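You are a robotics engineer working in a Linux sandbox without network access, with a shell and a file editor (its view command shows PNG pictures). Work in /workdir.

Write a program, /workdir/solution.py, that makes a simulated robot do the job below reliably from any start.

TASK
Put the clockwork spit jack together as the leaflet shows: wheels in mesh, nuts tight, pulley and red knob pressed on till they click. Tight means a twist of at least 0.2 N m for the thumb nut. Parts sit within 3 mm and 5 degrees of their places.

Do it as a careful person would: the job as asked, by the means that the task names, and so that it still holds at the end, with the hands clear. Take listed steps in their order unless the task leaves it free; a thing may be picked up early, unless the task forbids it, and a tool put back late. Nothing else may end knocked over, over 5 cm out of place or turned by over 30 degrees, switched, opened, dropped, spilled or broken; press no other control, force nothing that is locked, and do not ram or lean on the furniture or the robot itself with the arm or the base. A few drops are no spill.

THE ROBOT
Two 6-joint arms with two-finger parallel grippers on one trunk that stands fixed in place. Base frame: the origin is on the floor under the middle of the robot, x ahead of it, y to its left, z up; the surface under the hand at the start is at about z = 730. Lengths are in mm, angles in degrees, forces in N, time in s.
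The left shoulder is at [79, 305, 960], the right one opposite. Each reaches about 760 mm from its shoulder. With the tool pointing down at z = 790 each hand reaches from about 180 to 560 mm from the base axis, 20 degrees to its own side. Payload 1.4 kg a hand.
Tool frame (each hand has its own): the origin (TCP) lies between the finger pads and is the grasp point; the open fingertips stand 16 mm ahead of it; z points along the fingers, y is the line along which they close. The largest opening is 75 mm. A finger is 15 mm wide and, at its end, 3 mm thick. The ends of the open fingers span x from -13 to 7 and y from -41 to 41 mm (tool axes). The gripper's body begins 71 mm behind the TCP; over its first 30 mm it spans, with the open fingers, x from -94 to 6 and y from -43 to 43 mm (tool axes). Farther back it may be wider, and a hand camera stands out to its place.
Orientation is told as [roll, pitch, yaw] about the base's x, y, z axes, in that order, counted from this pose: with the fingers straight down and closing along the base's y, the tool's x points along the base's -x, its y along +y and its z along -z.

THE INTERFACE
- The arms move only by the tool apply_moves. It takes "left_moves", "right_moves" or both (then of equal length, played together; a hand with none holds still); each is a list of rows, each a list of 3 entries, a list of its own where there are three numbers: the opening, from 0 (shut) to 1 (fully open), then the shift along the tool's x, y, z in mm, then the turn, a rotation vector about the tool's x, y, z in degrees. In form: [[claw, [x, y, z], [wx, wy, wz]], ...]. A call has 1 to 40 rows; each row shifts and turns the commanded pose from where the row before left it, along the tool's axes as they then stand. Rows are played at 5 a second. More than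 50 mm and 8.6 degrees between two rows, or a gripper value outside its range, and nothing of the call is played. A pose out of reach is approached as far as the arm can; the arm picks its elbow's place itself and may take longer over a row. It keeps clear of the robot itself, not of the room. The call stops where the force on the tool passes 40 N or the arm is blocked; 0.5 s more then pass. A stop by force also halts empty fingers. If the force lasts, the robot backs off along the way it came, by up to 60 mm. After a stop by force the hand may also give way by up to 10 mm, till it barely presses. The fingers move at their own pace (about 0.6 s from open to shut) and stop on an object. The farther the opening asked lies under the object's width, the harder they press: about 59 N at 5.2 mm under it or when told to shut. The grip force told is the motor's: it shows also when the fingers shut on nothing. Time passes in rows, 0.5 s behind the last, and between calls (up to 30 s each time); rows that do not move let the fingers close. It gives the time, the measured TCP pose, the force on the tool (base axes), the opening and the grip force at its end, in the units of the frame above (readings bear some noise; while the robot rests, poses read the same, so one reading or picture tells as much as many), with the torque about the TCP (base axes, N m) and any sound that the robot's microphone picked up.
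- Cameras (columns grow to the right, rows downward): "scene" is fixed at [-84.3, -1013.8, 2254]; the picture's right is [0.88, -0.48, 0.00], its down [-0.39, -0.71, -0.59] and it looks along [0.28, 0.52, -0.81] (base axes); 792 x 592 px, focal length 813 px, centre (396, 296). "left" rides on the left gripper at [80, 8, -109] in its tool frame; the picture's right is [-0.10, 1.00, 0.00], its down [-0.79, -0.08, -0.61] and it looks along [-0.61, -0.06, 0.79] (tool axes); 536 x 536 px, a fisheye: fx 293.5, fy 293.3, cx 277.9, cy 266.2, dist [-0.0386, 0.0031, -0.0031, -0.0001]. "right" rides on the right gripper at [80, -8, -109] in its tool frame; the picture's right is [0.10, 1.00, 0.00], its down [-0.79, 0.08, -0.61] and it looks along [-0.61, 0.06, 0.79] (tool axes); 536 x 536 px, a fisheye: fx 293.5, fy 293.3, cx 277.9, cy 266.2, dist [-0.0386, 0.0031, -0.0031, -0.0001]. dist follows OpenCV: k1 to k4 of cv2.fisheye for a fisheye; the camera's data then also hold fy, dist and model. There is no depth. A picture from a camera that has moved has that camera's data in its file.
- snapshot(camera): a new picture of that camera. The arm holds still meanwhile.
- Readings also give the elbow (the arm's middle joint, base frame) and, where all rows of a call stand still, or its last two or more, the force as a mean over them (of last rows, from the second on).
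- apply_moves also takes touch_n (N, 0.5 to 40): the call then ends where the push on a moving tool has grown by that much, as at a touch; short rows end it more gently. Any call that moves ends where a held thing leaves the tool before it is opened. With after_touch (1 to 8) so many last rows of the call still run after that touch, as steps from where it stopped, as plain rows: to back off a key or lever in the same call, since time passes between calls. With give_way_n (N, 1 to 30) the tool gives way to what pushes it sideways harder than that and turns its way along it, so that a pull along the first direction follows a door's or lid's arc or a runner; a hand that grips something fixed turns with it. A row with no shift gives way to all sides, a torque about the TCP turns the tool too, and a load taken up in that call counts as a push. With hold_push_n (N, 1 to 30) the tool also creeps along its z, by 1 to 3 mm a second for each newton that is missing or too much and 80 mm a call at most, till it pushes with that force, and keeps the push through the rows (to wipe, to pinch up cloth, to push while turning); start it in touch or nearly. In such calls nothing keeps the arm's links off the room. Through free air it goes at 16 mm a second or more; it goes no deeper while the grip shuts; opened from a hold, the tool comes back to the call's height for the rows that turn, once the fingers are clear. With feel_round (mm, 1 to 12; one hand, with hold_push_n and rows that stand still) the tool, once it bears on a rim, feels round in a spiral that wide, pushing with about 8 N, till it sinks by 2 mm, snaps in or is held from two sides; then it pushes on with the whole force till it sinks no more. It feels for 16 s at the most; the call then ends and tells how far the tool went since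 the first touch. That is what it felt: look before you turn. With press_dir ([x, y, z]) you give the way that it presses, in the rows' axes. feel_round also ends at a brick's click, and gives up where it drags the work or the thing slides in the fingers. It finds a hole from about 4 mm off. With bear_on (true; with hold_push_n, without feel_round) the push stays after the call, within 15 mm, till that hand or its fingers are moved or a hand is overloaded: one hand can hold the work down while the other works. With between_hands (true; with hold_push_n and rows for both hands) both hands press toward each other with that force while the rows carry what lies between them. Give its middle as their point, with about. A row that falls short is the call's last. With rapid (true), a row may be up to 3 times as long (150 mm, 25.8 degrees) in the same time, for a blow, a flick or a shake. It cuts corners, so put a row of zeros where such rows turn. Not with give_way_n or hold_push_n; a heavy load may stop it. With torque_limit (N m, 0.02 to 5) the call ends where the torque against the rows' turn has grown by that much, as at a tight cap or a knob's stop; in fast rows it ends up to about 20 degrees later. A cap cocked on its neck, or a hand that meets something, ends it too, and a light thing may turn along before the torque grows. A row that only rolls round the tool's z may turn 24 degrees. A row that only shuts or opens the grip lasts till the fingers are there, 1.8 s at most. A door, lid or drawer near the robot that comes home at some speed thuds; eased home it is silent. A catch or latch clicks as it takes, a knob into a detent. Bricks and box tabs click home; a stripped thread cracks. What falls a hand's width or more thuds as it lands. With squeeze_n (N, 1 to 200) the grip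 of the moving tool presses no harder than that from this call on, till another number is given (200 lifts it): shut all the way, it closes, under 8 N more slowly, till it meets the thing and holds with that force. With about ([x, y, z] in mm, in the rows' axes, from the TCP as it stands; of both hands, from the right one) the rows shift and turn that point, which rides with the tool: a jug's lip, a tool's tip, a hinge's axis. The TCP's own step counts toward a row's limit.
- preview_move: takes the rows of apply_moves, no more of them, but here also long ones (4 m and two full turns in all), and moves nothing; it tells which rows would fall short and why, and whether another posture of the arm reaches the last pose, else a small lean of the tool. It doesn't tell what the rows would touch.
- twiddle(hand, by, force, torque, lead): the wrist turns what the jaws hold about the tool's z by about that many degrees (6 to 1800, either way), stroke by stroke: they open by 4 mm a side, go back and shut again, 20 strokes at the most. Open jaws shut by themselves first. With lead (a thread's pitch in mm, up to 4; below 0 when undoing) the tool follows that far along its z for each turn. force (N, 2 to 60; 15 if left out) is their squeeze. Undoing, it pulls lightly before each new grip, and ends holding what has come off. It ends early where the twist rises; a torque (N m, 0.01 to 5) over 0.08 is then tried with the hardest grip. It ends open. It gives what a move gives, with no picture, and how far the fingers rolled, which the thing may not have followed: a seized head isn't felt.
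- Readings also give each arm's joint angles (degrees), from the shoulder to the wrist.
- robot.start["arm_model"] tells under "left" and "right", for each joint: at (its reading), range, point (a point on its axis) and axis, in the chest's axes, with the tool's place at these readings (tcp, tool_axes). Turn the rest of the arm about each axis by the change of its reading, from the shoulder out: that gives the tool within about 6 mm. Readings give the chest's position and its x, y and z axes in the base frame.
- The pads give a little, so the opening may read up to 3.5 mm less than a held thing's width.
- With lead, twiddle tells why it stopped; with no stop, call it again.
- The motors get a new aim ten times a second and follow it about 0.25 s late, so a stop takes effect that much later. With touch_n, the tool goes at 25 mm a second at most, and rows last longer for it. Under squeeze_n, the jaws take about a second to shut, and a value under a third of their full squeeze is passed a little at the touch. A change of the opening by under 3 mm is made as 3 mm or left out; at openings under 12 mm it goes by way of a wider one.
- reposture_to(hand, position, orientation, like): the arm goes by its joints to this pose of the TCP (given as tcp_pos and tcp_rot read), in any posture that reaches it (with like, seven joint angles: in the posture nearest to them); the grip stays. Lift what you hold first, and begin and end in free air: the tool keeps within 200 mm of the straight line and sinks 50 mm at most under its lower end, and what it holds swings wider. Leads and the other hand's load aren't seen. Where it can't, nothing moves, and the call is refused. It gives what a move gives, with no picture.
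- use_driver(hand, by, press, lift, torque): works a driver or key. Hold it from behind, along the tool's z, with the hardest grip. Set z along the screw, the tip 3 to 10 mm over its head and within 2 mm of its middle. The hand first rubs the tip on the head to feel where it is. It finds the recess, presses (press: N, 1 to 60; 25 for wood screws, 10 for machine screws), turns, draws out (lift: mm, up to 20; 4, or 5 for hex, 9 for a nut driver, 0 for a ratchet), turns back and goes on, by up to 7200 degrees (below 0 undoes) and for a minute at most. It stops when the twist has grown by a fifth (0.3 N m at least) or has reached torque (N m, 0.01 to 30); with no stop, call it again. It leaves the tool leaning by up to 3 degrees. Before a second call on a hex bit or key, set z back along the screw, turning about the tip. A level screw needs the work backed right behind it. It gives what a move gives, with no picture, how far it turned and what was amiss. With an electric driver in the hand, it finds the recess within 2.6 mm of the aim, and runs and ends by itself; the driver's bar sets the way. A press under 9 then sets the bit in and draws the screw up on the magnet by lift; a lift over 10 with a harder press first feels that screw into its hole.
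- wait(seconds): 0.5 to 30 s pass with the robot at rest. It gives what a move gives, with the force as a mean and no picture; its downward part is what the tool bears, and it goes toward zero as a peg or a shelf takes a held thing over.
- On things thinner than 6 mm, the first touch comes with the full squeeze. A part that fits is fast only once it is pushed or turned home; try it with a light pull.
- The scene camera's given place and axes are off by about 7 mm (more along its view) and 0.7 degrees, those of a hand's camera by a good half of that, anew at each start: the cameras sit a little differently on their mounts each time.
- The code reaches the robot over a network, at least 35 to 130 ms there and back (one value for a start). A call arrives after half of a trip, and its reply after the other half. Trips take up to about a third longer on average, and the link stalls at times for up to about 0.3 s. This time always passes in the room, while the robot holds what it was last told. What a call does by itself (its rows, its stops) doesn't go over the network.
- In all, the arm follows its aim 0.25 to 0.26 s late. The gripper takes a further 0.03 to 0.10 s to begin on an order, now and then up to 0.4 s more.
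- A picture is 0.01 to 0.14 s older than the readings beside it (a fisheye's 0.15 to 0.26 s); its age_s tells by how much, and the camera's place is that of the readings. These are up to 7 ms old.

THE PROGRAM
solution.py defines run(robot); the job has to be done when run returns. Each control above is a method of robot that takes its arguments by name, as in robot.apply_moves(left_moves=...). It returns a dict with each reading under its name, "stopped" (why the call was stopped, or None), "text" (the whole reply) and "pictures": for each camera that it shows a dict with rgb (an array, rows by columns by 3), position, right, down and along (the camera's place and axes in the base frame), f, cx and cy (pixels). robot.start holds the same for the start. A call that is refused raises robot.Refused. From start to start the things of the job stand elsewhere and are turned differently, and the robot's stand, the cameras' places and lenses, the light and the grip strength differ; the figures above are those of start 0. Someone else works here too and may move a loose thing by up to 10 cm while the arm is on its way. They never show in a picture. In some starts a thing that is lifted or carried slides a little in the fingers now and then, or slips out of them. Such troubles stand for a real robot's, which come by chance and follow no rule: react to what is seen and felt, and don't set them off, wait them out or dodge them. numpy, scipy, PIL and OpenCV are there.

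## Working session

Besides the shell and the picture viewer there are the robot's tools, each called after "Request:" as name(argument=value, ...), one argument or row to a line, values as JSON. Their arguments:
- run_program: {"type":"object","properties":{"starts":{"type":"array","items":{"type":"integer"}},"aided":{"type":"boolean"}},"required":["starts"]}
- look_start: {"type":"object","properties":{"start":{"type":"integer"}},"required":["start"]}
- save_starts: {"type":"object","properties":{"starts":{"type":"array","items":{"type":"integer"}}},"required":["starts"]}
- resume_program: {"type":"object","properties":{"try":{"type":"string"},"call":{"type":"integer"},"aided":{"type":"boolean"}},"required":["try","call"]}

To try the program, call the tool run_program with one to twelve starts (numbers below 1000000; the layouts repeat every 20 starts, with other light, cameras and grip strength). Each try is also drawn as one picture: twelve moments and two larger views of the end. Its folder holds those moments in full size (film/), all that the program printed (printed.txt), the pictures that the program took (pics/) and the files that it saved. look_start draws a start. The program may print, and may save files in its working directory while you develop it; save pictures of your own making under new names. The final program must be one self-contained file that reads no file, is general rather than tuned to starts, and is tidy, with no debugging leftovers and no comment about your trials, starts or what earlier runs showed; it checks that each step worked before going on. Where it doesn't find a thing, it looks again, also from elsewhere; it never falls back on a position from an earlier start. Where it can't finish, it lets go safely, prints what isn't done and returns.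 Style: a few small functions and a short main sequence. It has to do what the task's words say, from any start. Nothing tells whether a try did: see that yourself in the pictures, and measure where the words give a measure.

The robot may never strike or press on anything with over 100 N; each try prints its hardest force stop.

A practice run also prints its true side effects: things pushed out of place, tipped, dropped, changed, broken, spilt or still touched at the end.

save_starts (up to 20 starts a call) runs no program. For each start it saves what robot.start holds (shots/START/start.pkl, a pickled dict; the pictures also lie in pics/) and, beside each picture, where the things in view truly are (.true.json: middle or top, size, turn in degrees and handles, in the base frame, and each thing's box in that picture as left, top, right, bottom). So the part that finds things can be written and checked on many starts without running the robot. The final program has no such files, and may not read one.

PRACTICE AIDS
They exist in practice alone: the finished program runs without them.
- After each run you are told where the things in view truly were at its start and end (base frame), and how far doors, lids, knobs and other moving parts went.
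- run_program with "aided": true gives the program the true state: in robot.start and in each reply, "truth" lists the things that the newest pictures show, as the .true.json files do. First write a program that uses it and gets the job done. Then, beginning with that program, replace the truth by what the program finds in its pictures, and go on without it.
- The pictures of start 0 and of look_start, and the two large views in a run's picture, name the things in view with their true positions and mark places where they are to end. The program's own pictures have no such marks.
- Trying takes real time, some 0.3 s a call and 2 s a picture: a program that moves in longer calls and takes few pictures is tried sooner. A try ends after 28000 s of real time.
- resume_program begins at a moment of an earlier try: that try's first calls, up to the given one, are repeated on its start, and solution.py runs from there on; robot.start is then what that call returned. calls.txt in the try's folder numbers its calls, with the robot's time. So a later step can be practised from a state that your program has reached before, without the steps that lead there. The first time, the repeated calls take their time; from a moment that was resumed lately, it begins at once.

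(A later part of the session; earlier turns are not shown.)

```bash
cd /workdir; cat src/05_head.py src/10_geometry.py src/20_shapes.py src/25_models.py src/27_kinds.py
```

```text
from collections import namedtuple
from contextlib import suppress
from functools import cache, cached_property, lru_cache
from itertools import product

import cv2
import numpy as np
from numpy.lib.stride_tricks import sliding_window_view
from scipy.spatial.transform import Rotation

LENS_CIRCLE = 300
BRASS, STEEL, BLACK, BLUE, COPPER, BRONZE, BEECH, RED, MAT, WOOD, FINGER, PEG = range(12)
# ---------------------------------------------------------------- geometry

UP = np.array([0.0, 0.0, 1.0])


def unit(v):
    return v / np.maximum(np.linalg.norm(v, axis=-1, keepdims=True), 1e-12)


def turn(axis, degrees=1.0):
    """Rotation matrix for the rotation vector axis * degrees."""
    return cv2.Rodrigues(np.radians(np.asarray(axis, float) * degrees))[0]


def turn_of(R):
    """Rotation vector of a matrix, in degrees."""
    return Rotation.from_matrix(R[:3, :3]).as_rotvec(degrees=True)


def pose(p=(0, 0, 0), R=None):
    T = np.eye(4)
    T[:3, 3] = p
    if R is not None:
        T[:3, :3] = R
    return T


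def inverse(T):
    return pose(-T[:3, :3].T @ T[:3, 3], T[:3, :3].T)


def carry(T, points):
    return np.asarray(points, float) @ T[:3, :3].T + T[:3, 3]


def nudged(T, step, about=None):
    """T shifted by step[:3] (mm) and turned by step[3:] (degrees) about a point, all in outer axes."""
    about = T[:3, 3] if about is None else about
    R = turn(step[3:])
    return pose(about + step[:3] + R @ (T[:3, 3] - about), R @ T[:3, :3])


def gap(A, B):
    """The step that takes pose B to pose A."""
    return np.r_[A[:3, 3] - B[:3, 3], turn_of(A[:3, :3] @ B[:3, :3].T)]


def swing(a, b):
    """The least rotation that takes direction a to direction b."""
    axis = np.cross(a, b)
    angle = np.degrees(np.arctan2(np.linalg.norm(axis), a @ b))
    return turn(unit(axis if np.linalg.norm(axis) > 1e-9 else np.cross(a, [0.6, 0.8, 0.0])), angle)


def angle_between(a, b):
    return np.degrees(np.arccos(np.clip(unit(a) @ unit(b), -1, 1)))


def heading(v):
    return np.degrees(np.arctan2(v[1], v[0]))


def wrap(angle, period=360.0):
    return (angle + period / 2) % period - period / 2


def spin(axis, degrees, vectors):
    """Each vector turned about one unit axis by its own angle."""
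    angle, vectors = np.radians(degrees)[..., None], np.asarray(vectors, float)
    along = (vectors @ axis)[..., None] * axis
    return along + (vectors - along) * np.cos(angle) + np.cross(axis, vectors) * np.sin(angle)


def spun(axis, a, b):
    """The angles about a unit axis that take the vectors a toward the vectors b."""
    return np.degrees(np.arctan2(np.cross(a, b) @ axis, (a * b).sum(-1) - (a @ axis) * (b @ axis)))


def raised(T, height):
    return pose([0, 0, height]) @ T


def level(T, height):
    return pose([*T[:2, 3], height], turn(UP, heading(T[:3, 0])))


def upright(T, within):
    return angle_between(T[:3, 2], UP) < within


def lever(offset):
    """Takes a step about one point to the same step about a point that lies off it by offset."""
    A = np.eye(6)
    A[:3, 3:] = np.radians(np.cross(np.eye(3), offset)).T
    return A


def carry_all(poses, points):
    return points @ poses[:, :3, :3].transpose(0, 2, 1) + poses[:, None, :3, 3]
# ---------------------------------------------------------------- shapes of things

Piece = namedtuple("Piece", "edges sharp solids patches")    # an edge: its ends and the normals of both its faces


class Shape:
    """A rigid thing: edges that a camera may see, convex solids that hide what lies behind them, and a skin."""

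    def __init__(self, *pieces):
        self.edges, self.sharp = np.concatenate([p.edges for p in pieces]), np.concatenate([p.sharp for p in pieces])
        self.patches, solids = [q for p in pieces for q in p.patches], [s for p in pieces for s in p.solids]
        self.planes = np.concatenate([planes for planes, _ in solids])
        self.first = np.cumsum([0] + [len(planes) for planes, _ in solids[:-1]])
        self.stuff = np.array([stuff for _, stuff in solids])
        self.corners = self.edges[:, 0]
        self.middle = (self.corners.min(0) + self.corners.max(0)) / 2
        self.radius = np.linalg.norm(self.corners - self.middle, axis=1).max()

    def placed(self, T):
        """The thing as a piece of a larger one."""
        edges = self.edges @ T[:3, :3].T + np.outer([1, 1, 0, 0], T[:3, 3])
        solids = zip(np.split(self.planes * [1, 1, 1, -1] @ inverse(T) * [1, 1, 1, -1], self.first[1:]), self.stuff)
        return Piece(edges, self.sharp, list(solids), carry(T, self.patches))

    def distance(self, points):
        """About how far points in the thing's own axes lie outside it."""
        heights = self.planes[:, :3].astype(np.float32) @ points.T.astype(np.float32) - self.planes[:, 3:].astype(np.float32)
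        return np.maximum.reduceat(heights, self.first).min(0)

    @cache
    def skin(self, spacing):
        """Points all over the surface, about so far apart."""
        def between(a, b):
            return np.linspace(a, b, int(np.linalg.norm(b - a, axis=-1).max() / spacing) + 2)

        points = np.concatenate([self.corners, *[between(*between(*patch).transpose(1, 0, 2)).reshape(-1, 3) for patch in self.patches]])
        return points[np.unique(np.round(points / spacing) @ [1, 2e3, 4e6], return_index=True)[1]].astype(np.float32)

    def outline(self, T, eye, spacing):
        """Points and directions along the edges that face the eye, about one to each spacing."""
        a, b, n1, n2 = self.edges.transpose(1, 0, 2)
        look = carry(inverse(T), eye) - a
        one, two = (look * n1).sum(1) > 0, (look * n2).sum(1) > 0
        shown = (one != two) | (self.sharp & one)
        a, step = a[shown], (b - a)[shown]
        ends = np.cumsum(np.linalg.norm(np.cross(step, unit(look[shown])), axis=1))
        at = np.arange(spacing / 2, ends[-1], spacing)
        i = np.searchsorted(ends, at)
        share = 1 - (ends[i] - at) / np.diff(np.r_[0, ends])[i]
        return carry(T, a[i] + step[i] * share[:, None]), unit(step[i]) @ T[:3, :3].T

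    def cast(self, T, eye, rays):
        """How far each ray from the eye goes till it meets the thing (inf if never), and the stuff it meets."""
        eye, rays = carry(inverse(T), eye), rays @ T[:3, :3]
        depth, stuff = np.full(len(rays), np.inf), np.full(len(rays), -1)
        near = np.linalg.norm(np.cross(rays, self.middle - eye), axis=1) < self.radius
        if near.any():
            rate = (self.planes[:, :3] @ rays[near].T).astype(np.float32) + np.float32(1e-9)
            reach = (self.planes[:, 3] - self.planes[:, :3] @ eye).astype(np.float32)[:, None] / rate
            enter = np.maximum.reduceat(np.where(rate < 0, reach, 0), self.first)
            leave = np.minimum.reduceat(np.where(rate > 0, reach, np.inf), self.first)
            enter[enter >= leave] = np.inf
            depth[near] = enter.min(0)
            stuff[near] = np.where(np.isfinite(depth[near]), self.stuff[enter.argmin(0)], -1)
        return depth, stuff


def stack(rings, stuff, solid=True):
    """A piece whose skin runs through rings of points, from below to above, each counter-clockwise."""
    rings = np.asarray(rings, float)
    beside = np.roll(rings, -1, 1)
    sides = unit(np.cross(beside[1:] - rings[:-1], rings[1:] - beside[:-1]))
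    lids = [unit(np.cross(r, np.roll(r, -1, 0)).sum(0)) for r in rings]
    faces = np.concatenate([[np.tile(-lids[0], (rings.shape[1], 1))], sides, [np.tile(lids[-1], (rings.shape[1], 1))]])
    edges = np.concatenate([np.stack([rings, beside, faces[:-1], faces[1:]], 2).reshape(-1, 4, 3),
                            np.stack([rings[:-1], rings[1:], np.roll(sides, 1, 1), sides], 2).reshape(-1, 4, 3)])
    solids = []
    for k in range(len(sides) if solid else 0):
        if (rings[k + 1].mean(0) - rings[k].mean(0)) @ lids[k] > 0.05:
            normals = np.vstack([sides[k], -lids[k], lids[k + 1]])
            solids.append((np.c_[normals, (rings[k:k + 2].reshape(-1, 3) @ normals.T).max(0)], stuff))
    closed = np.concatenate([0 * rings[:1] + rings[0].mean(0), rings, 0 * rings[:1] + rings[-1].mean(0)])
    pairs = np.stack([closed, np.roll(closed, -1, 1)], 2)
    return Piece(edges, (edges[:, 2] * edges[:, 3]).sum(1) < 0.6, solids, np.stack([pairs[:-1], pairs[1:]], 2).reshape(-1, 2, 2, 3))


def lathe(profile, stuff, at=(0, 0), T=np.eye(4), sides=20, solid=True):
    """A round piece about an upright axis; the profile lists radius, height, radius, height and so on."""
    angles = (np.arange(sides) + 0.5) * 2 * np.pi / sides
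    ring = np.c_[np.cos(angles), np.sin(angles), 0 * angles] / np.cos(np.pi / sides) ** 0.7
    return stack([carry(T, ring * r + [*at, z]) for r, z in np.reshape(profile, (-1, 2))], stuff, solid)


def slab(polygon, low, high, stuff, T=np.eye(4)):
    return stack([carry(T, [[x, y, z] for x, y in polygon]) for z in (low, high)], stuff)


def block(x0, x1, y0, y1, low, high, stuff, T=np.eye(4)):
    return slab([(x0, y0), (x1, y0), (x1, y1), (x0, y1)], low, high, stuff, T)


def hole(radius, z, at=(0, 0), facing=1, sides=20):
    """The rim of a bore in a face that looks up (facing 1) or down (-1)."""
    edges = lathe([radius, z, radius, z + 1], 0, at, sides=sides).edges[:sides]
    edges[:, 2:] = facing * UP
    return Piece(edges, np.ones(sides, bool), [], [])


def rounded(piece):
    """A piece whose creases don't show."""
    return piece._replace(sharp=piece.sharp & False)


def unseen(piece):
    """A piece that takes up room, but whose edges are too ragged to look for."""
    return rounded(piece)._replace(edges=piece.edges * [[1], [1], [0], [0]])


def ring(major, minor, T, stuff):
    """A ring about T's z axis."""
    section = [[major + minor * np.cos(a), 0, -minor * np.sin(a)] for a in np.arange(8) * np.pi / 4]
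    return rounded(stack([carry(T @ pose(R=turn(UP, angle)), section) for angle in range(0, 361, 24)], stuff))
TABLE_TOP, MAT_TOP = 730.0, 742.0
TABLE_HALF = np.array([355, 590])    # how far the table goes from the mat's middle
PLATE = 13.0    # height of the frame's plate top over its feet
STUDS = [(-88.0, 40.0), (-88.0, -40.0), (90.0, 0.0)]
ARBOR, PINS = (-52.9, 0.0), [(-12.8, 9.0), (18.3, -6.9), (46.9, 5.0)]

FRAME = Shape(rounded(block(-107.1, 107.3, -57.4, 57.2, 7.6, 12.4, BLACK)), block(-25.3, 49.6, -51.8, -38.3, 12.4, 12.7, BRASS),
              *[lathe([2.7, 12.4, 2.7, 84.5, 1.3, 86.2], STEEL, at, sides=12) for at in STUDS],
              *[lathe([3, 12.4, 3, 57.7, 1.6, 60.1], STEEL, at, sides=12) for at in PINS],
              lathe([4, 12.4, 4, 74.5], STEEL, ARBOR, sides=12), block(ARBOR[0] - 3, ARBOR[0] + 3, -3, 3, 74.5, 94.4, STEEL))
PEGS = [(-97.7, -267.1, 6), (-97.7, -208.5, 6), (-97.7, -151, 6), (-29.4, -321.6, 9.5), (-96.7, 159.7, 7), (-96.7, 217.7, 7), (-96.7, 279.9, 13),
        (-96.7, 335.4, 13), (-96.7, 390.5, 13), (-34.5, 418.6, 13), (-29.4, 354.7, 13), (-24.4, 272.2, 13), (-4.4, 180, 13)]
BLOCKS = (40.6, -324.3, 12)    # where the bridge lies on its two blocks
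MAT_SHAPE = Shape(rounded(block(-124.2, 124.2, -440, 440, -10, -0.2, MAT)), *[unseen(block(12, 70, y - 6, y + 6, 0, 12, PEG)) for y in (-393, -236)],
                  *[rounded(lathe([2.5, 0, 2.5, height - 1, 1.5, height], PEG, (x, y), sides=8)) for x, y, height in PEGS])
LEAFLET = Shape(stack([[[x, y, z] for x, y in [(front, -500), (300, -500), (300, 500), (front, 500)]] for front, z in ((160, 0), (250, 300))], MAT))
UNSEEN = Shape(block(250, 700, -700, 700, TABLE_TOP, 840, MAT))    # the room that things may take before they are found
PLATFORM = Shape(block(140, 164, -440, 440, 800, 895, BLACK))    # the front of the robot's own
DECK = PLATE + 56 + 4.9    # height of the bridge's top
PAWL_PIN, BELL_POST = (-80.1, -8.1), (44.5, 0.0)
ON_EDGE = turn([1, 0, 0], 90)


def wheel(inner, root, tip, low, high):
    return [lathe([root, low, root, high], BRASS, sides=28), hole(inner, high), unseen(lathe([tip, low + 1, tip, high - 1], BRASS, solid=False))]


def saw(tip, root, height):
    outline = [radius * turn(UP, 30 * k + lead)[:, 0] for k in range(12) for radius, lead in ((root, -1), (tip, 0))]
    return stack([np.add(outline, z * UP) for z in (0, height)], BLUE, solid=False)


BARREL = Shape(lathe([26.3, 0, 26.3, 18], BLACK, sides=28), lathe([29.4, 18, 29.4, 23.5], BRASS, sides=28), lathe([8, 23.5, 8, 55], STEEL),
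               hole(4, 55), unseen(lathe([34, 19, 34, 23], BRASS, solid=False)))
LARGE_WHEEL = Shape(lathe([6.3, 0, 6.3, 27], STEEL), unseen(lathe([10.5, 18, 10.5, 24], STEEL)), *wheel(19, 23.3, 28, 27, 31),
                    lathe([7.8, 31, 7.8, 55], BRASS), lathe([4.9, 55, 4.9, 69, 3.6, 71], STEEL))
SMALL_WHEEL = Shape(lathe([6.3, 0, 6.3, 34], STEEL), unseen(lathe([10.5, 26, 10.5, 32], STEEL)), *wheel(15, 19.3, 24, 34, 38),
                    lathe([7.8, 38, 7.8, 55], BRASS))
FLY = Shape(lathe([6.2, 0, 6.2, 43], STEEL), unseen(lathe([10.5, 33, 10.5, 40], STEEL)), lathe([6.2, 43, 6.2, 55], BRASS),
            block(6.2, 21.2, -0.9, 0.9, 43, 55, COPPER), block(-21.2, -6.2, -0.9, 0.9, 43, 55, COPPER))
PILLAR = Shape(lathe([7.9, 0, 7.9, 5, 6.3, 7, 6.3, 14, 7.6, 28, 6.3, 42, 6.3, 49, 7.9, 51, 7.9, 56], STEEL), hole(3.3, 56), hole(3.3, 0, facing=-1))
BRIDGE = Shape(block(-102, -72.1, -51.8, 51.8, 0, 4.9, BRASS), block(-72.1, 104.3, -18.4, 18.9, 0, 4.9, BRASS),
               *[hole(3.5, 4.9, at) for at in STUDS], hole(4.5, 4.9, ARBOR), hole(5.9, 4.9, PINS[0]),
               lathe([2.5, 4.9, 2.5, 16.5, 1.3, 18], STEEL, PAWL_PIN, sides=12), lathe([4.8, 4.9, 4.8, 26.2], STEEL, BELL_POST, sides=12),
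               lathe([2.9, 26.2, 2.9, 43.5, 1.5, 45.2], STEEL, BELL_POST, sides=12))
NUT = Shape(lathe([6, 0, 6, 4], BRASS), lathe([12.6, 4, 12.6, 15], BRASS), hole(3, 15), hole(3, 0, facing=-1))
RATCHET = Shape(saw(15.8, 13.2, 9), unseen(lathe([13, 0, 13, 9], BLUE)), hole(3.7, 9, sides=4), hole(3.7, 0, facing=-1, sides=4))
PAWL = Shape(lathe([6, 0, 6, 9], STEEL), slab([(4, -4), (22.3, -1.5), (22.3, 1.5), (4, 4)], 0, 9, STEEL), hole(2.9, 9), hole(2.9, 0, facing=-1))
KEY = Shape(lathe([6.2, 0, 6.2, 20, 4, 24], BLACK), *[ring(9, 2.3, pose([x, 0, 31.2], ON_EDGE), BLACK) for x in (-11.1, 11.1)])
PULLEY = Shape(lathe([15.1, 0, 15.1, 1.2, 10.5, 6.5, 15.1, 11.8, 15.1, 13], BEECH, sides=24), hole(5, 0, facing=-1))
BELL = Shape(lathe([24.7, 0, 24.2, 5, 22.7, 10, 19, 15, 12.5, 18.5, 7.9, 19.6], BRONZE, sides=28), lathe([7.9, 19.6, 7.9, 30.4], BRONZE), hole(3.1, 30.4))
KNOB = Shape(lathe([6.6, 0, 6.6, 12, 4.4, 14.8, 1.8, 15.7], RED), hole(3, 0, facing=-1))

# A finger from root to tip: height along the tool's z, far and near side (x), inner and outer face (y).
FINGER_RINGS = [(-63.7, -75, 8.5, 5.0, 23.6), (-51.2, -54.5, 9.2, 1.8, 21.7), (-12.6, -26, 8.0, 0.4, 6.7), (9, -8, 7.5, 0, 3.3),
                (16, -2.8, 6.8, 0, 2.5)]
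PALM = Shape(block(-100, 12, -66, 66, -130, -61, FINGER))
WRIST = Shape(block(-96, 9, -62, 62, -105, -61, FINGER), lathe([45, -260, 45, -105], FINGER, (-44, 0), sides=8),
              block(0, 70, -20, 20, -150, -115, FINGER), block(62, 106, -28, 28, -140, -95, FINGER))


@cache
def fingers(opening, margin=0.0):
    """Both fingers in the tool's axes, thicker by a margin on all sides."""
    return Shape(*[stack([[[x, side * (opening / 2 + y), z + margin * (z > 0)]
                           for x, y in [(far - margin, inner - margin), (near + margin, inner - margin),
                                        (near + margin, outer + margin), (far - margin, outer + margin)][::side]]
                          for z, far, near, inner, outer in FINGER_RINGS], FINGER) for side in (1, -1)])
# ---------------------------------------------------------------- the parts, and how they can be held

Grasp = namedtuple("Grasp", "T width flaw")    # the tool's pose in the part's axes, the width held, and what speaks against it
Hold = namedtuple("Hold", "low high width floor azimuths at", defaults=(0, [0], (0, 0)))    # an upright band that the pads may take
PAD_POINTS = np.array([[2.0, 0, 11], [0, 0, 7], [-1, 0, 2]])
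FINGERS_DOWN = np.diag([-1.0, 1.0, -1.0])
ROUND = range(0, 360, 10)


def leaning(azimuth, pitch):
    """The tool's axes with the fingers pointing so far off straight down, toward the azimuth."""
    return turn(UP, azimuth) @ turn([0, 1, 0], -pitch) @ FINGERS_DOWN


class Kind:
    """A sort of part. Spins are the turns about its axis that change nothing, and flip is such a turn end for end."""

    def __init__(self, name, shape, weight, holds, spins=ROUND, flip=None, lean=0):
        self.name, self.shape, self.weight, self.holds, self.flip = name, shape, weight, holds, flip
        self.lean = lean    # degrees off upright from which it still drops on its foot
        self.spins = np.array([pose(R=turn(UP, angle)) for angle in spins])
        self.twins = self.spins if flip is None else np.concatenate([self.spins, flip @ self.spins])

    def nearest(self, T, like):
        """T at the spin and flip that come nearest to another pose."""
        T = T if self.flip is None or T[:3, 2] @ like[:3, 2] > 0 else T @ self.flip
        M = inverse(T) @ like
        angle, period = np.degrees(np.arctan2(M[1, 0] - M[0, 1], M[0, 0] + M[1, 1])), 360 / len(self.spins)
        return T @ pose(R=turn(UP, angle if len(self.spins) == len(ROUND) else round(angle / period) * period))

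    def apart(self, A, B):
        """How far two poses lie apart, in millimetres and degrees."""
        A = self.nearest(A, B)
        return np.linalg.norm(carry(A, self.shape.middle) - carry(B, self.shape.middle)), np.linalg.norm(gap(A, B)[3:])

    @cached_property
    def grasps(self):
        found = []
        for (rank, hold), pitch, pad in product(enumerate(self.holds), range(-140, 141, 10) if self.weight < 3 else range(-20, 61, 10), PAD_POINTS):
            R, middle = leaning(0, pitch), (hold.low + hold.high) / 2
            heights = (fingers(0).corners - pad) @ R[2]
            height = max(middle, hold.floor + 2 - heights.min()) if abs(pitch) <= 90 else min(middle, hold.high - 2 - heights.max())
            line = pad + np.outer(np.arange(hold.low, hold.high, 0.5) - height, R[2])
            contact = 0.5 * (fingers(0).distance(line + [0, 1, 0]) < 0).sum()
            for azimuth in hold.azimuths if contact >= 4 else []:
                T = pose([*hold.at, height], leaning(azimuth, pitch)) @ pose(-pad)
                skin = carry(inverse(T), self.shape.skin(2.5 if self.weight < 3 else 5.0))
                if fingers(round(hold.width) + 5).distance(skin).min() > 1 and WRIST.distance(skin).min() > 5:
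                    found.append(Grasp(T, hold.width, 0.3 * rank + 6 / contact + pad[2] / 20))
        return found


OVER = turn([1, 0, 0], 180)
frame = Kind("frame", FRAME, 12.3, [Hold(28, 58, 6, 22, ROUND[::2], PINS[0])], [0])
barrel = Kind("spring barrel", BARREL, 2.0, [Hold(34, 55, 16, 26)], lean=15)
large_wheel = Kind("large wheel", LARGE_WHEEL, 1.0, [Hold(37, 55, 15.6, 33), Hold(55, 69, 9.8, 55)])
small_wheel = Kind("small wheel", SMALL_WHEEL, 0.7, [Hold(38, 55, 15.6, 39), Hold(8, 24, 12.6)])
fly = Kind("fly", FLY, 0.5, [Hold(43, 55, 12.4, 43.5, (0, 180)), Hold(43, 55, 42.4, 0, (90, 270)), Hold(8, 30, 12.4, 0, (90, 270))], (0, 180))
pillar = Kind("pillar", PILLAR, 0.5, [Hold(28, 56, 15.6), Hold(49, 56, 15.8), Hold(22, 34, 15.2)], flip=pose([0, 0, 56], OVER))
bridge = Kind("bridge", BRIDGE, 3.0, [Hold(0, 4.9, 37.3, -12, (0, 180), (-22, 0.2)), Hold(4.9, 26.2, 9.6, 5, ROUND[::2], BELL_POST)], [0])
nut = Kind("thumb nut", NUT, 0.4, [Hold(4, 15, 25.2, 1)], lean=15)
ratchet = Kind("ratchet", RATCHET, 0.3, [Hold(0, 9, 31.6, 0, (0, 30, 60))], range(0, 360, 90), lean=30)
pawl = Kind("pawl", PAWL, 0.1, [Hold(0, 9, 12, 0, (0, 180, 20, 200, -20, 160, 40, 220))], [0], lean=15)
key = Kind("key", KEY, 0.3, [Hold(25, 38, 4.6, 25, (0, 180)), Hold(0, 20, 12.4, 0, (0, 90, 180, 270)), Hold(26, 36, 44.8, 0, (90, 270))], (0, 180))
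pulley = Kind("pulley", PULLEY, 0.1, [Hold(0, 13, 30.2)], lean=30)
bell = Kind("bell", BELL, 0.8, [Hold(19.6, 30.4, 15.8, 19.5), Hold(0, 8, 49)], lean=30)
knob = Kind("red knob", KNOB, 0.05, [Hold(0, 12, 13.2)], lean=15)

# A part's place in the frame's axes. Lead is how far it goes down from its peg's tip, sink how much of that it goes unforced,
# and catch how far off the tip it still slips over it.
Seat = namedtuple("Seat", "kind at height lead sink catch yaws", defaults=[7, 1.7, (0,)])
SEATS = [Seat(barrel, ARBOR, PLATE, 81.5), Seat(large_wheel, PINS[0], PLATE, 46), Seat(small_wheel, PINS[1], PLATE, 46),
         Seat(fly, PINS[2], PLATE, 46, yaws=range(0, 180, 15)), *[Seat(pillar, at, PLATE, 72.2) for at in STUDS],
         Seat(bridge, (0, 0), DECK - 4.9, 25), *[Seat(nut, at, DECK, 11.3, 5) for at in STUDS],
         Seat(ratchet, ARBOR, DECK, 21, catch=1.0), Seat(pawl, PAWL_PIN, DECK, 13, yaws=(-25,)), Seat(key, ARBOR, DECK + 9, 12, catch=0.8),
         Seat(pulley, PINS[0], DECK + 1.5, 8.5, 6.5), Seat(bell, BELL_POST, DECK + 4, 19), Seat(knob, BELL_POST, DECK + 34, 5.8, 4.5)]
```

```bash
cd /workdir; cat src/30_views.py src/40_arm.py src/50_fit.py
```

```text
# ---------------------------------------------------------------- pictures

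class View:
    """A picture with the pose T of its camera; masks are the things that ride with the camera."""

    def __init__(self, picture, T=None):
        self.rgb = picture["rgb"]
        self.focal = np.array([picture["f"], picture.get("fy", picture["f"])])
        self.centre = np.array([picture["cx"], picture["cy"]])
        self.dist = picture.get("dist")
        axes = np.array([picture["right"], picture["down"], picture["along"]]).T
        self.told = pose(picture["position"], Rotation.from_matrix(axes).as_matrix())
        self.T = self.told if T is None else T
        self.masks = []

    @property
    @lru_cache(14)
    def slopes(self):
        return slopes_of(self.rgb)

    def tints(self):
        """Redness, yellowness, brightness and grain at each pixel, all as logarithms."""
        red, green, blue = cv2.split(np.log(cv2.GaussianBlur(self.rgb.astype(np.float32), (0, 0), 0.8) + 8))
        grain = cv2.GaussianBlur(np.log(np.sqrt(np.linalg.norm(self.slopes, axis=2)) + 1), (0, 0), 1.5)
        return np.dstack([red - green - 0.38 * (green - blue), green - blue, (red + green + blue) / 3, grain])

    @property
    def eye(self):
        return self.T[:3, 3]

    def stretch(self, angle):
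        return np.polyval([*self.dist[::-1], 1], angle * angle)

    def project(self, points):
        v = (points - self.eye) @ self.T[:3, :3]
        if self.dist is None:
            return v[..., :2] / v[..., 2:] * self.focal + self.centre
        side = np.maximum(np.hypot(v[..., 0], v[..., 1]), 1e-9)
        angle = np.minimum(np.arctan2(side, v[..., 2]), 1.5)
        return v[..., :2] * (angle * self.stretch(angle) / side)[..., None] * self.focal + self.centre

    def rays(self, pixels):
        flat = (pixels - self.centre) / self.focal
        if self.dist is None:
            return unit(np.concatenate([flat, np.ones_like(flat[..., :1])], -1)) @ self.T[:3, :3].T
        angle = bent = np.maximum(np.linalg.norm(flat, axis=-1, keepdims=True), 1e-9)
        for _ in range(5):
            angle = bent / self.stretch(angle)
        return np.concatenate([flat * np.sin(angle) / bent, np.cos(angle)], -1) @ self.T[:3, :3].T

    def inside(self, pixels, border=4):
        ok = ((pixels > border) & (pixels < np.array(self.rgb.shape[1::-1]) - border)).all(-1)
        return ok if self.dist is None else ok & (np.linalg.norm(pixels - self.centre, axis=-1) < LENS_CIRCLE - border)

    def sees(self, points, blockers=()):
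        """Which points are in the picture and not behind one of the blockers, which are (shape, pose) pairs."""
        ok = self.inside(self.project(points))
        far = np.linalg.norm(points - self.eye, axis=1)
        rays = (points - self.eye) / far[:, None]
        for shape, T in [(s, self.T @ M) for s, M in self.masks] + list(blockers):
            ok[ok] = shape.cast(T, self.eye, rays[ok])[0] > far[ok] - 0.8
        return ok

    def trace(self, shape, T, blockers=(), spacing=3.0):
        """Points on the visible edges of a thing, their pixels, the normals there, and the pixels moved per mm."""
        size = np.linalg.norm(carry(T, shape.middle) - self.eye) / self.focal[0]
        points, along = shape.outline(T, self.eye, spacing * size)
        ok = self.sees(points, [(shape, T), *blockers])
        points, along = points[ok], along[ok]
        pixels = self.project(points)
        rates = self.project(points + 0.01 * np.eye(3)[:, None]) * 100 - pixels * 100
        normals = unit(np.einsum("kni,nk->ni", rates, along))[:, ::-1] * [1, -1]
        return points, pixels, normals, np.einsum("kni,ni->nk", rates, normals)

    def edges_near(self, pixels, normals, reach):
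        """Along each normal: the offsets in pixels of like-turned edges, and how clear they are (0 to 1)."""
        steps = np.arange(-reach - 1, reach + 2.0)
        slopes = sample(self.slopes, pixels[:, None] + normals[:, None] * steps[:, None])
        twice = np.c_[normals[:, 0] ** 2 - normals[:, 1] ** 2, 2 * normals[:, 0] * normals[:, 1]]
        across = np.sqrt(np.maximum(2 * np.einsum("nsi,ni->ns", slopes, twice) - np.linalg.norm(slopes, axis=2), 0))
        before, here, after = across[:, :-2], across[:, 1:-1], across[:, 2:]
        peak = (here > before) & (here >= after)
        shift = 0.5 * (before - after) / np.minimum(before + after - 2 * here, -1e-6)
        return steps[1:-1] + np.where(peak, shift, 0), np.where(peak, here ** 2 / (here ** 2 + 4.0 ** 2), 0)

    def pull(self, shape, T, blockers, blur, about=None):
        """Normal equations for the step that lays a thing's edges on the picture's, and how many found one."""
        points, pixels, normals, rates = self.trace(shape, T, blockers)
        if len(points) < 4:
            return np.zeros((6, 6)), np.zeros(6), 0.0, 0
        offsets, clear = self.edges_near(pixels, normals, int(3 * blur + 1))
        odds = clear * np.exp(-0.5 * (offsets / blur) ** 2)
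        weight = odds.sum(1) / (odds.sum(1) + 0.25)
        miss = (odds * offsets).sum(1) / (odds.sum(1) + 1e-9)
        J = np.c_[rates, np.radians(np.cross(points - (T[:3, 3] if about is None else about), rates))]
        scaled = J.T * weight / (2 * blur) ** 2
        return scaled @ J, scaled @ miss, odds.max(1).sum(), len(points)


def slopes_of(rgb):
    """Squared colour slope at each pixel, as a vector at twice the slope's angle."""
    soft = cv2.GaussianBlur(rgb.astype(np.float32), (0, 0), 0.6)
    gx, gy = (cv2.Scharr(soft, -1, *way, scale=1 / 32) for way in ((1, 0), (0, 1)))
    return np.dstack([(gx * gx - gy * gy).mean(2), 2 * (gx * gy).mean(2)])


def sample(image, pixels):
    return cv2.remap(image, pixels.astype(np.float32), None, cv2.INTER_LINEAR, borderMode=cv2.BORDER_REPLICATE)
# ---------------------------------------------------------------- the arms

JOINTS = [0, 1, 3, 4, 5, 6]
FRICTION = np.array([0.35, 0.95, 0.45, 0.45, 0.4, 0.45])    # degrees that a joint trails its command
PLAY = np.array([0.2, 0.05, 0.0, 0.0, 0.06, 0.03])          # degrees that a link trails its motor
SAG = np.array([0.0, 0.055, 0.06, 0.35, 0.45, 0.0])         # degrees that a joint gives to each N m
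STIFFNESS = np.radians([80, 80, 80, 10, 10, 10])            # N m for each degree that a joint is off its command
STRETCH = 16    # degrees that the elbow stays bent
TRUNK = nudged(np.eye(4), np.array([0, 0, 0, 0, -0.66, 0]), 960 * UP)    # the trunk leans back a little, which no reading tells


class Stuck(Exception):
    """A step that cannot be done as things stand."""


class Arm:
    """One arm, steered by true poses: fault holds its joint offsets and its camera's place on the mount."""

    def __init__(self, robot, side):
        self.robot, self.side = robot, side
        model, chest = robot.start["arm_model"][side], robot.start["chest position"]
        self.zero, self.limits = np.array(model["at"])[JOINTS], np.array(model["range"])[JOINTS]
        self.pivots, self.axes = carry(TRUNK, np.add(model["point"], chest))[JOINTS], unit(model["axis"] @ TRUNK[:3, :3].T)[JOINTS]
        self.tip = TRUNK @ pose(np.add(model["tcp"], chest), Rotation.from_matrix(np.transpose(model["tool_axes"])).as_matrix())
        self.base = self.pivots[0]
        self.fault, self.slack, self.q, self.claw = np.zeros(12), np.zeros(6), self.zero, 1.0
        self.thing, self.held, self.push = None, None, 0.0    # what the hand holds, its pose in the tool's axes, and a push on it
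        self.note(robot.start)
        self.slack, self.lead, self.bias, self.aim = np.zeros(6), np.zeros(6), np.zeros(6), self.q
        self.picture = robot.start["pictures"][side]
        self.lens = inverse(self.chain(self.q)[0]) @ TRUNK @ View(self.picture).told

    @property
    def joints(self):
        return self.q + self.slack

    @property
    def part(self):
        """The pose of what the hand holds."""
        return self.tool() @ self.held

    @property
    def load(self):
        return self.thing and (self.thing.shape, self.held)

    def chain(self, q):
        """The tool's pose at these joint angles, with each joint's axis and a point on it."""
        R, shift, axes, pivots = np.eye(3), np.zeros(3), np.zeros((6, 3)), np.zeros((6, 3))
        for i, angle in enumerate(np.radians(q - self.zero)):
            axes[i], pivots[i] = R @ self.axes[i], R @ self.pivots[i] + shift
            R = R @ cv2.Rodrigues(self.axes[i] * angle)[0]
            shift = pivots[i] - R @ self.pivots[i]
        return pose(shift, R) @ self.tip, axes, pivots

    def rates(self, q, point=None):
        """The tool's pose, and how a point riding with it shifts and turns for a degree of each joint."""
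        T, axes, pivots = self.chain(q)
        return T, np.vstack([np.radians(np.cross(axes, (T[:3, 3] if point is None else point) - pivots)).T, axes.T])

    def bend(self, q, fault):
        """How much farther the joints truly stand than they read."""
        T, axes, pivots = self.chain(q)
        middles = np.vstack([pivots[:1], (pivots[1:-1] + pivots[2:]) / 2, [carry(T, [-40, 0, -90])]])
        weights = np.triu(np.tile([0, 1.4, 1.0, 0.45, 0.4, 0.7], (6, 1))) * 9.81e-3
        arms = weights @ middles - weights.sum(1)[:, None] * pivots
        return fault[:6] + SAG * (axes[:, 1] * arms[:, 0] - axes[:, 0] * arms[:, 1])

    def tool(self, q=None, fault=None):
        q = self.joints if q is None else q
        return self.chain(q + self.bend(q, self.fault if fault is None else fault))[0]

    def mount(self, fault=None):
        return nudged(self.lens, (self.fault if fault is None else fault)[6:])

    def joints_for(self, poses):
        """The joint angles at which the chain ends in each of the poses."""
        (e1, n, _, _, e5, e6), (p1, p2, p3, p4, p5, p6) = self.axes, self.pivots
        wrist, M = p6 + e6 * ((p5 - p6) @ e6), poses @ inverse(self.tip)
        goal = M[:, :3, :3] @ wrist + M[:, :3, 3]
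        yaw = spun(e1, wrist - p1, goal - p1)
        goal, ahead, aside = (spin(e1, -yaw, v) for v in (goal - p1, M[:, :3, :3] @ e6, M[:, :3, :3] @ e5))
        pitch = spun(n, e5, np.cross(n, ahead) * np.sign(np.cross(n, e6) @ e5))
        lean = spun(e5, e6, spin(n, -pitch, ahead))
        roll = spun(e6, e5, spin(e5, -lean, spin(n, -pitch, aside)))
        upper, fore, span = (v - (v @ n)[..., None] * n for v in (p3 - p2, p4 - p3, goal + p1 - p2 - spin(n, pitch, wrist - p4)))
        cosine = ((span ** 2).sum(1) - upper @ upper - fore @ fore) / (2 * np.linalg.norm(upper) * np.linalg.norm(fore))
        elbow = np.degrees(np.arccos(np.clip(cosine, -1, 1))) * np.sign(spun(n, upper, fore)) - spun(n, upper, fore)
        shoulder = spun(n, upper + spin(n, elbow, fore), span)
        return wrap(self.zero + np.c_[yaw, shoulder, elbow, pitch - shoulder - elbow, lean, roll])

    def ease(self, poses):
        """By how many degrees the joints keep off their limits at each of these true poses."""
        q = self.joints_for(poses) - self.fault[:6] - SAG * [0, 5, 3, 1, 0, 0]
        return np.minimum(q - self.limits[:, 0] - [0, 0, STRETCH, 0, 0, 0], self.limits[:, 1] - q).min(1)

    def solve(self, T):
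        """The readings at which the tool truly stands at T."""
        if self.ease(T[None])[0] < 0:
            raise Stuck("a pose is out of reach")
        q = self.joints_for(T[None])[0]
        here, J = self.rates(q)
        q = q + np.linalg.solve(J.T @ J + 0.01 * np.eye(6), J.T @ gap(T, here))
        return q - self.bend(q, self.fault)

    def note(self, reply):
        """Takes in the readings of a reply."""
        self.reply = reply
        read = TRUNK @ pose(reply[self.side + "_tcp_pos"],
                            Rotation.from_euler("xyz", reply[self.side + "_tcp_rot"], degrees=True).as_matrix() @ FINGERS_DOWN)
        rough = np.array(reply[self.side + "_joint angles"])[JOINTS]
        here, J = self.rates(rough)
        self.shift_to(rough + np.linalg.solve(J.T @ J + np.eye(6), J.T @ gap(read, here)))
        self.width = reply[self.side + "_gripper_width"]
        self.force, self.torque = (np.array(reply[self.side + name]) for name in ("_wrist_force", "_torque"))

    def shift_to(self, q):
        self.slack = np.clip(self.slack - (q - self.q), -PLAY, PLAY)
        self.q = q

    def play(self, aims, claw=None, **options):
        """Commands these joint angles one after the other; gives why the arm stopped, if it did."""
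        self.claw = self.claw if claw is None else claw
        rows, last = [], self.chain(self.aim)[0]
        for T in (self.chain(q)[0] for q in aims):
            step = gap(T, last)
            count = int(max(np.linalg.norm(step[:3]) / 48, np.linalg.norm(step[3:]) / 8.2)) + 1
            for _ in range(count):
                rows.append([self.claw, *((step.reshape(2, 3) / count) @ last[:3, :3]).tolist()])
                last = nudged(last, step / count)
        for first in range(0, len(rows), 40):
            self.note(self.robot.apply_moves(**{self.side + "_moves": rows[first:first + 40]}, **options))
            if self.reply["stopped"]:
                break
        self.aim = self.q if self.reply["stopped"] else aims[-1]
        if self.thing and self.width < 1.2:
            raise Stuck(f"the {self.thing.kind.name} has slipped out of the fingers")
        return self.reply["stopped"]

    def effort(self, q):
        """How far the command has to lie beyond the joints for the hand to bear its load and push it down."""
        if not self.thing:
            return 0
        T, axes, pivots = self.chain(q)
        middle, foot = carry(T @ self.held, [self.thing.shape.middle, np.zeros(3)])
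        return np.cross(axes, self.thing.kind.weight * (middle - pivots) - self.push * (foot - pivots))[:, 2] / 1000 / STIFFNESS

    def follow(self, path, claw=None, free=False, **options):
        """Leads the links along a path of joint angles, each command ahead by the joint's friction; in free air it learns from the miss."""
        here, lead, aims = self.joints, self.lead, []
        for q in path:
            way = np.clip((q - here) / 0.08, -1, 1)
            lead = lead * (1 - np.abs(way)) + way * (FRICTION + PLAY)
            aims.append(q + lead + self.bias + self.effort(q))
            here = q
        self.lead, stopped = lead, self.play(aims, claw, **options)
        if free and not stopped:
            self.bias = np.clip(self.bias + 0.4 * (here - self.joints), -3, 3)
        return stopped

    def line(self, T, step=30.0, start=None, about=np.zeros(3)):
        """Joint angles along the way to T on which a point of the tool goes straight."""
        here, T = (X @ pose(about) for X in (self.tool() if start is None else start, T))
        way = gap(T, here)
        count = int(max(np.linalg.norm(way[:3]), 5 * np.linalg.norm(way[3:])) / step) + 1
        return [self.solve(nudged(here, way * k / count) @ pose(-about)) for k in range(1, count + 1)]

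    def move(self, T, step=30.0, claw=None, **options):
        return self.follow(self.line(T, step), claw, **options)

    def settle(self, T, within=0.5, about=np.zeros(3), tries=4):
        """Repeats the command till a point of the tool rests near its place; gives what is still missing."""
        for k in range(tries + 1):
            miss = carry(T, about) - carry(self.tool(), about)
            if k == tries or np.linalg.norm(miss * [1, 1, 0.5]) < within:
                return miss
            self.follow([self.solve(T)] * 2, free=True)

    def grip(self, opening, **options):
        """Sets the fingers' opening (mm) with the arm at rest."""
        self.play([self.aim], float(np.clip(opening / 75, 0, 1)), **options)

    def look(self):
        return self.own(View(self.robot.snapshot(camera=self.side)["pictures"][self.side]), self.joints, self.width)

    def imagine(self, T):
        """The view from a pose of the tool, to tell what it would show."""
        view = self.own(View(self.picture), self.joints, 75)
        view.T = T @ self.mount()
        return view

    def own(self, view, q, width):
        """Places a view that this arm took at the given readings."""
        view.arm, view.q, view.width, view.T = self, q, width, self.tool(q) @ self.mount()
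        view.masks = [(shape, inverse(self.mount())) for shape in (PALM, fingers(round(width), 0.7))]
        return view
# ---------------------------------------------------------------- fitting

LOOSE = np.array([20, 20, 20, 10, 10, 10.0])


def fit(shape, T, views, spread=LOOSE, blurs=(4, 3, 2, 1.5, 1, 1, 0.7), blockers=(), start=None):
    """Lays a thing's edges on those in the views, from a guess that is good to spread (mm and degrees).

    Gives the pose, the share of its edges that were found, and the information on the pose."""
    guess, T = T, T if start is None else start
    trust = np.diag(1 / np.square(spread)) if np.ndim(spread) == 1 else spread
    for blur in blurs:
        H, g, found, count = (sum(x) for x in zip(*[v.pull(shape, T, blockers, blur) for v in views]))
        T = nudged(T, np.linalg.solve(H + trust, g + trust @ gap(guess, T)))
    return T, found / max(count, 20), H


def trust_about(T, about, spread):
    """The information on a pose T whose doubts are given at another pose, in the axes of that one."""
    A = np.kron(np.eye(2), about[:3, :3].T) @ lever(about[:3, 3] - T[:3, 3])
    return A.T / np.square(spread) @ A


def top_view(view, low, high, z, size):
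    """The picture as it lies on a level plane, with x along rows and y along columns; and the plane's points."""
    grid = np.stack(np.meshgrid(np.arange(low[0], high[0], size), np.arange(low[1], high[1], size), [z], indexing="ij"), -1)[:, :, 0]
    return sample(view.rgb, view.project(grid)), grid
```

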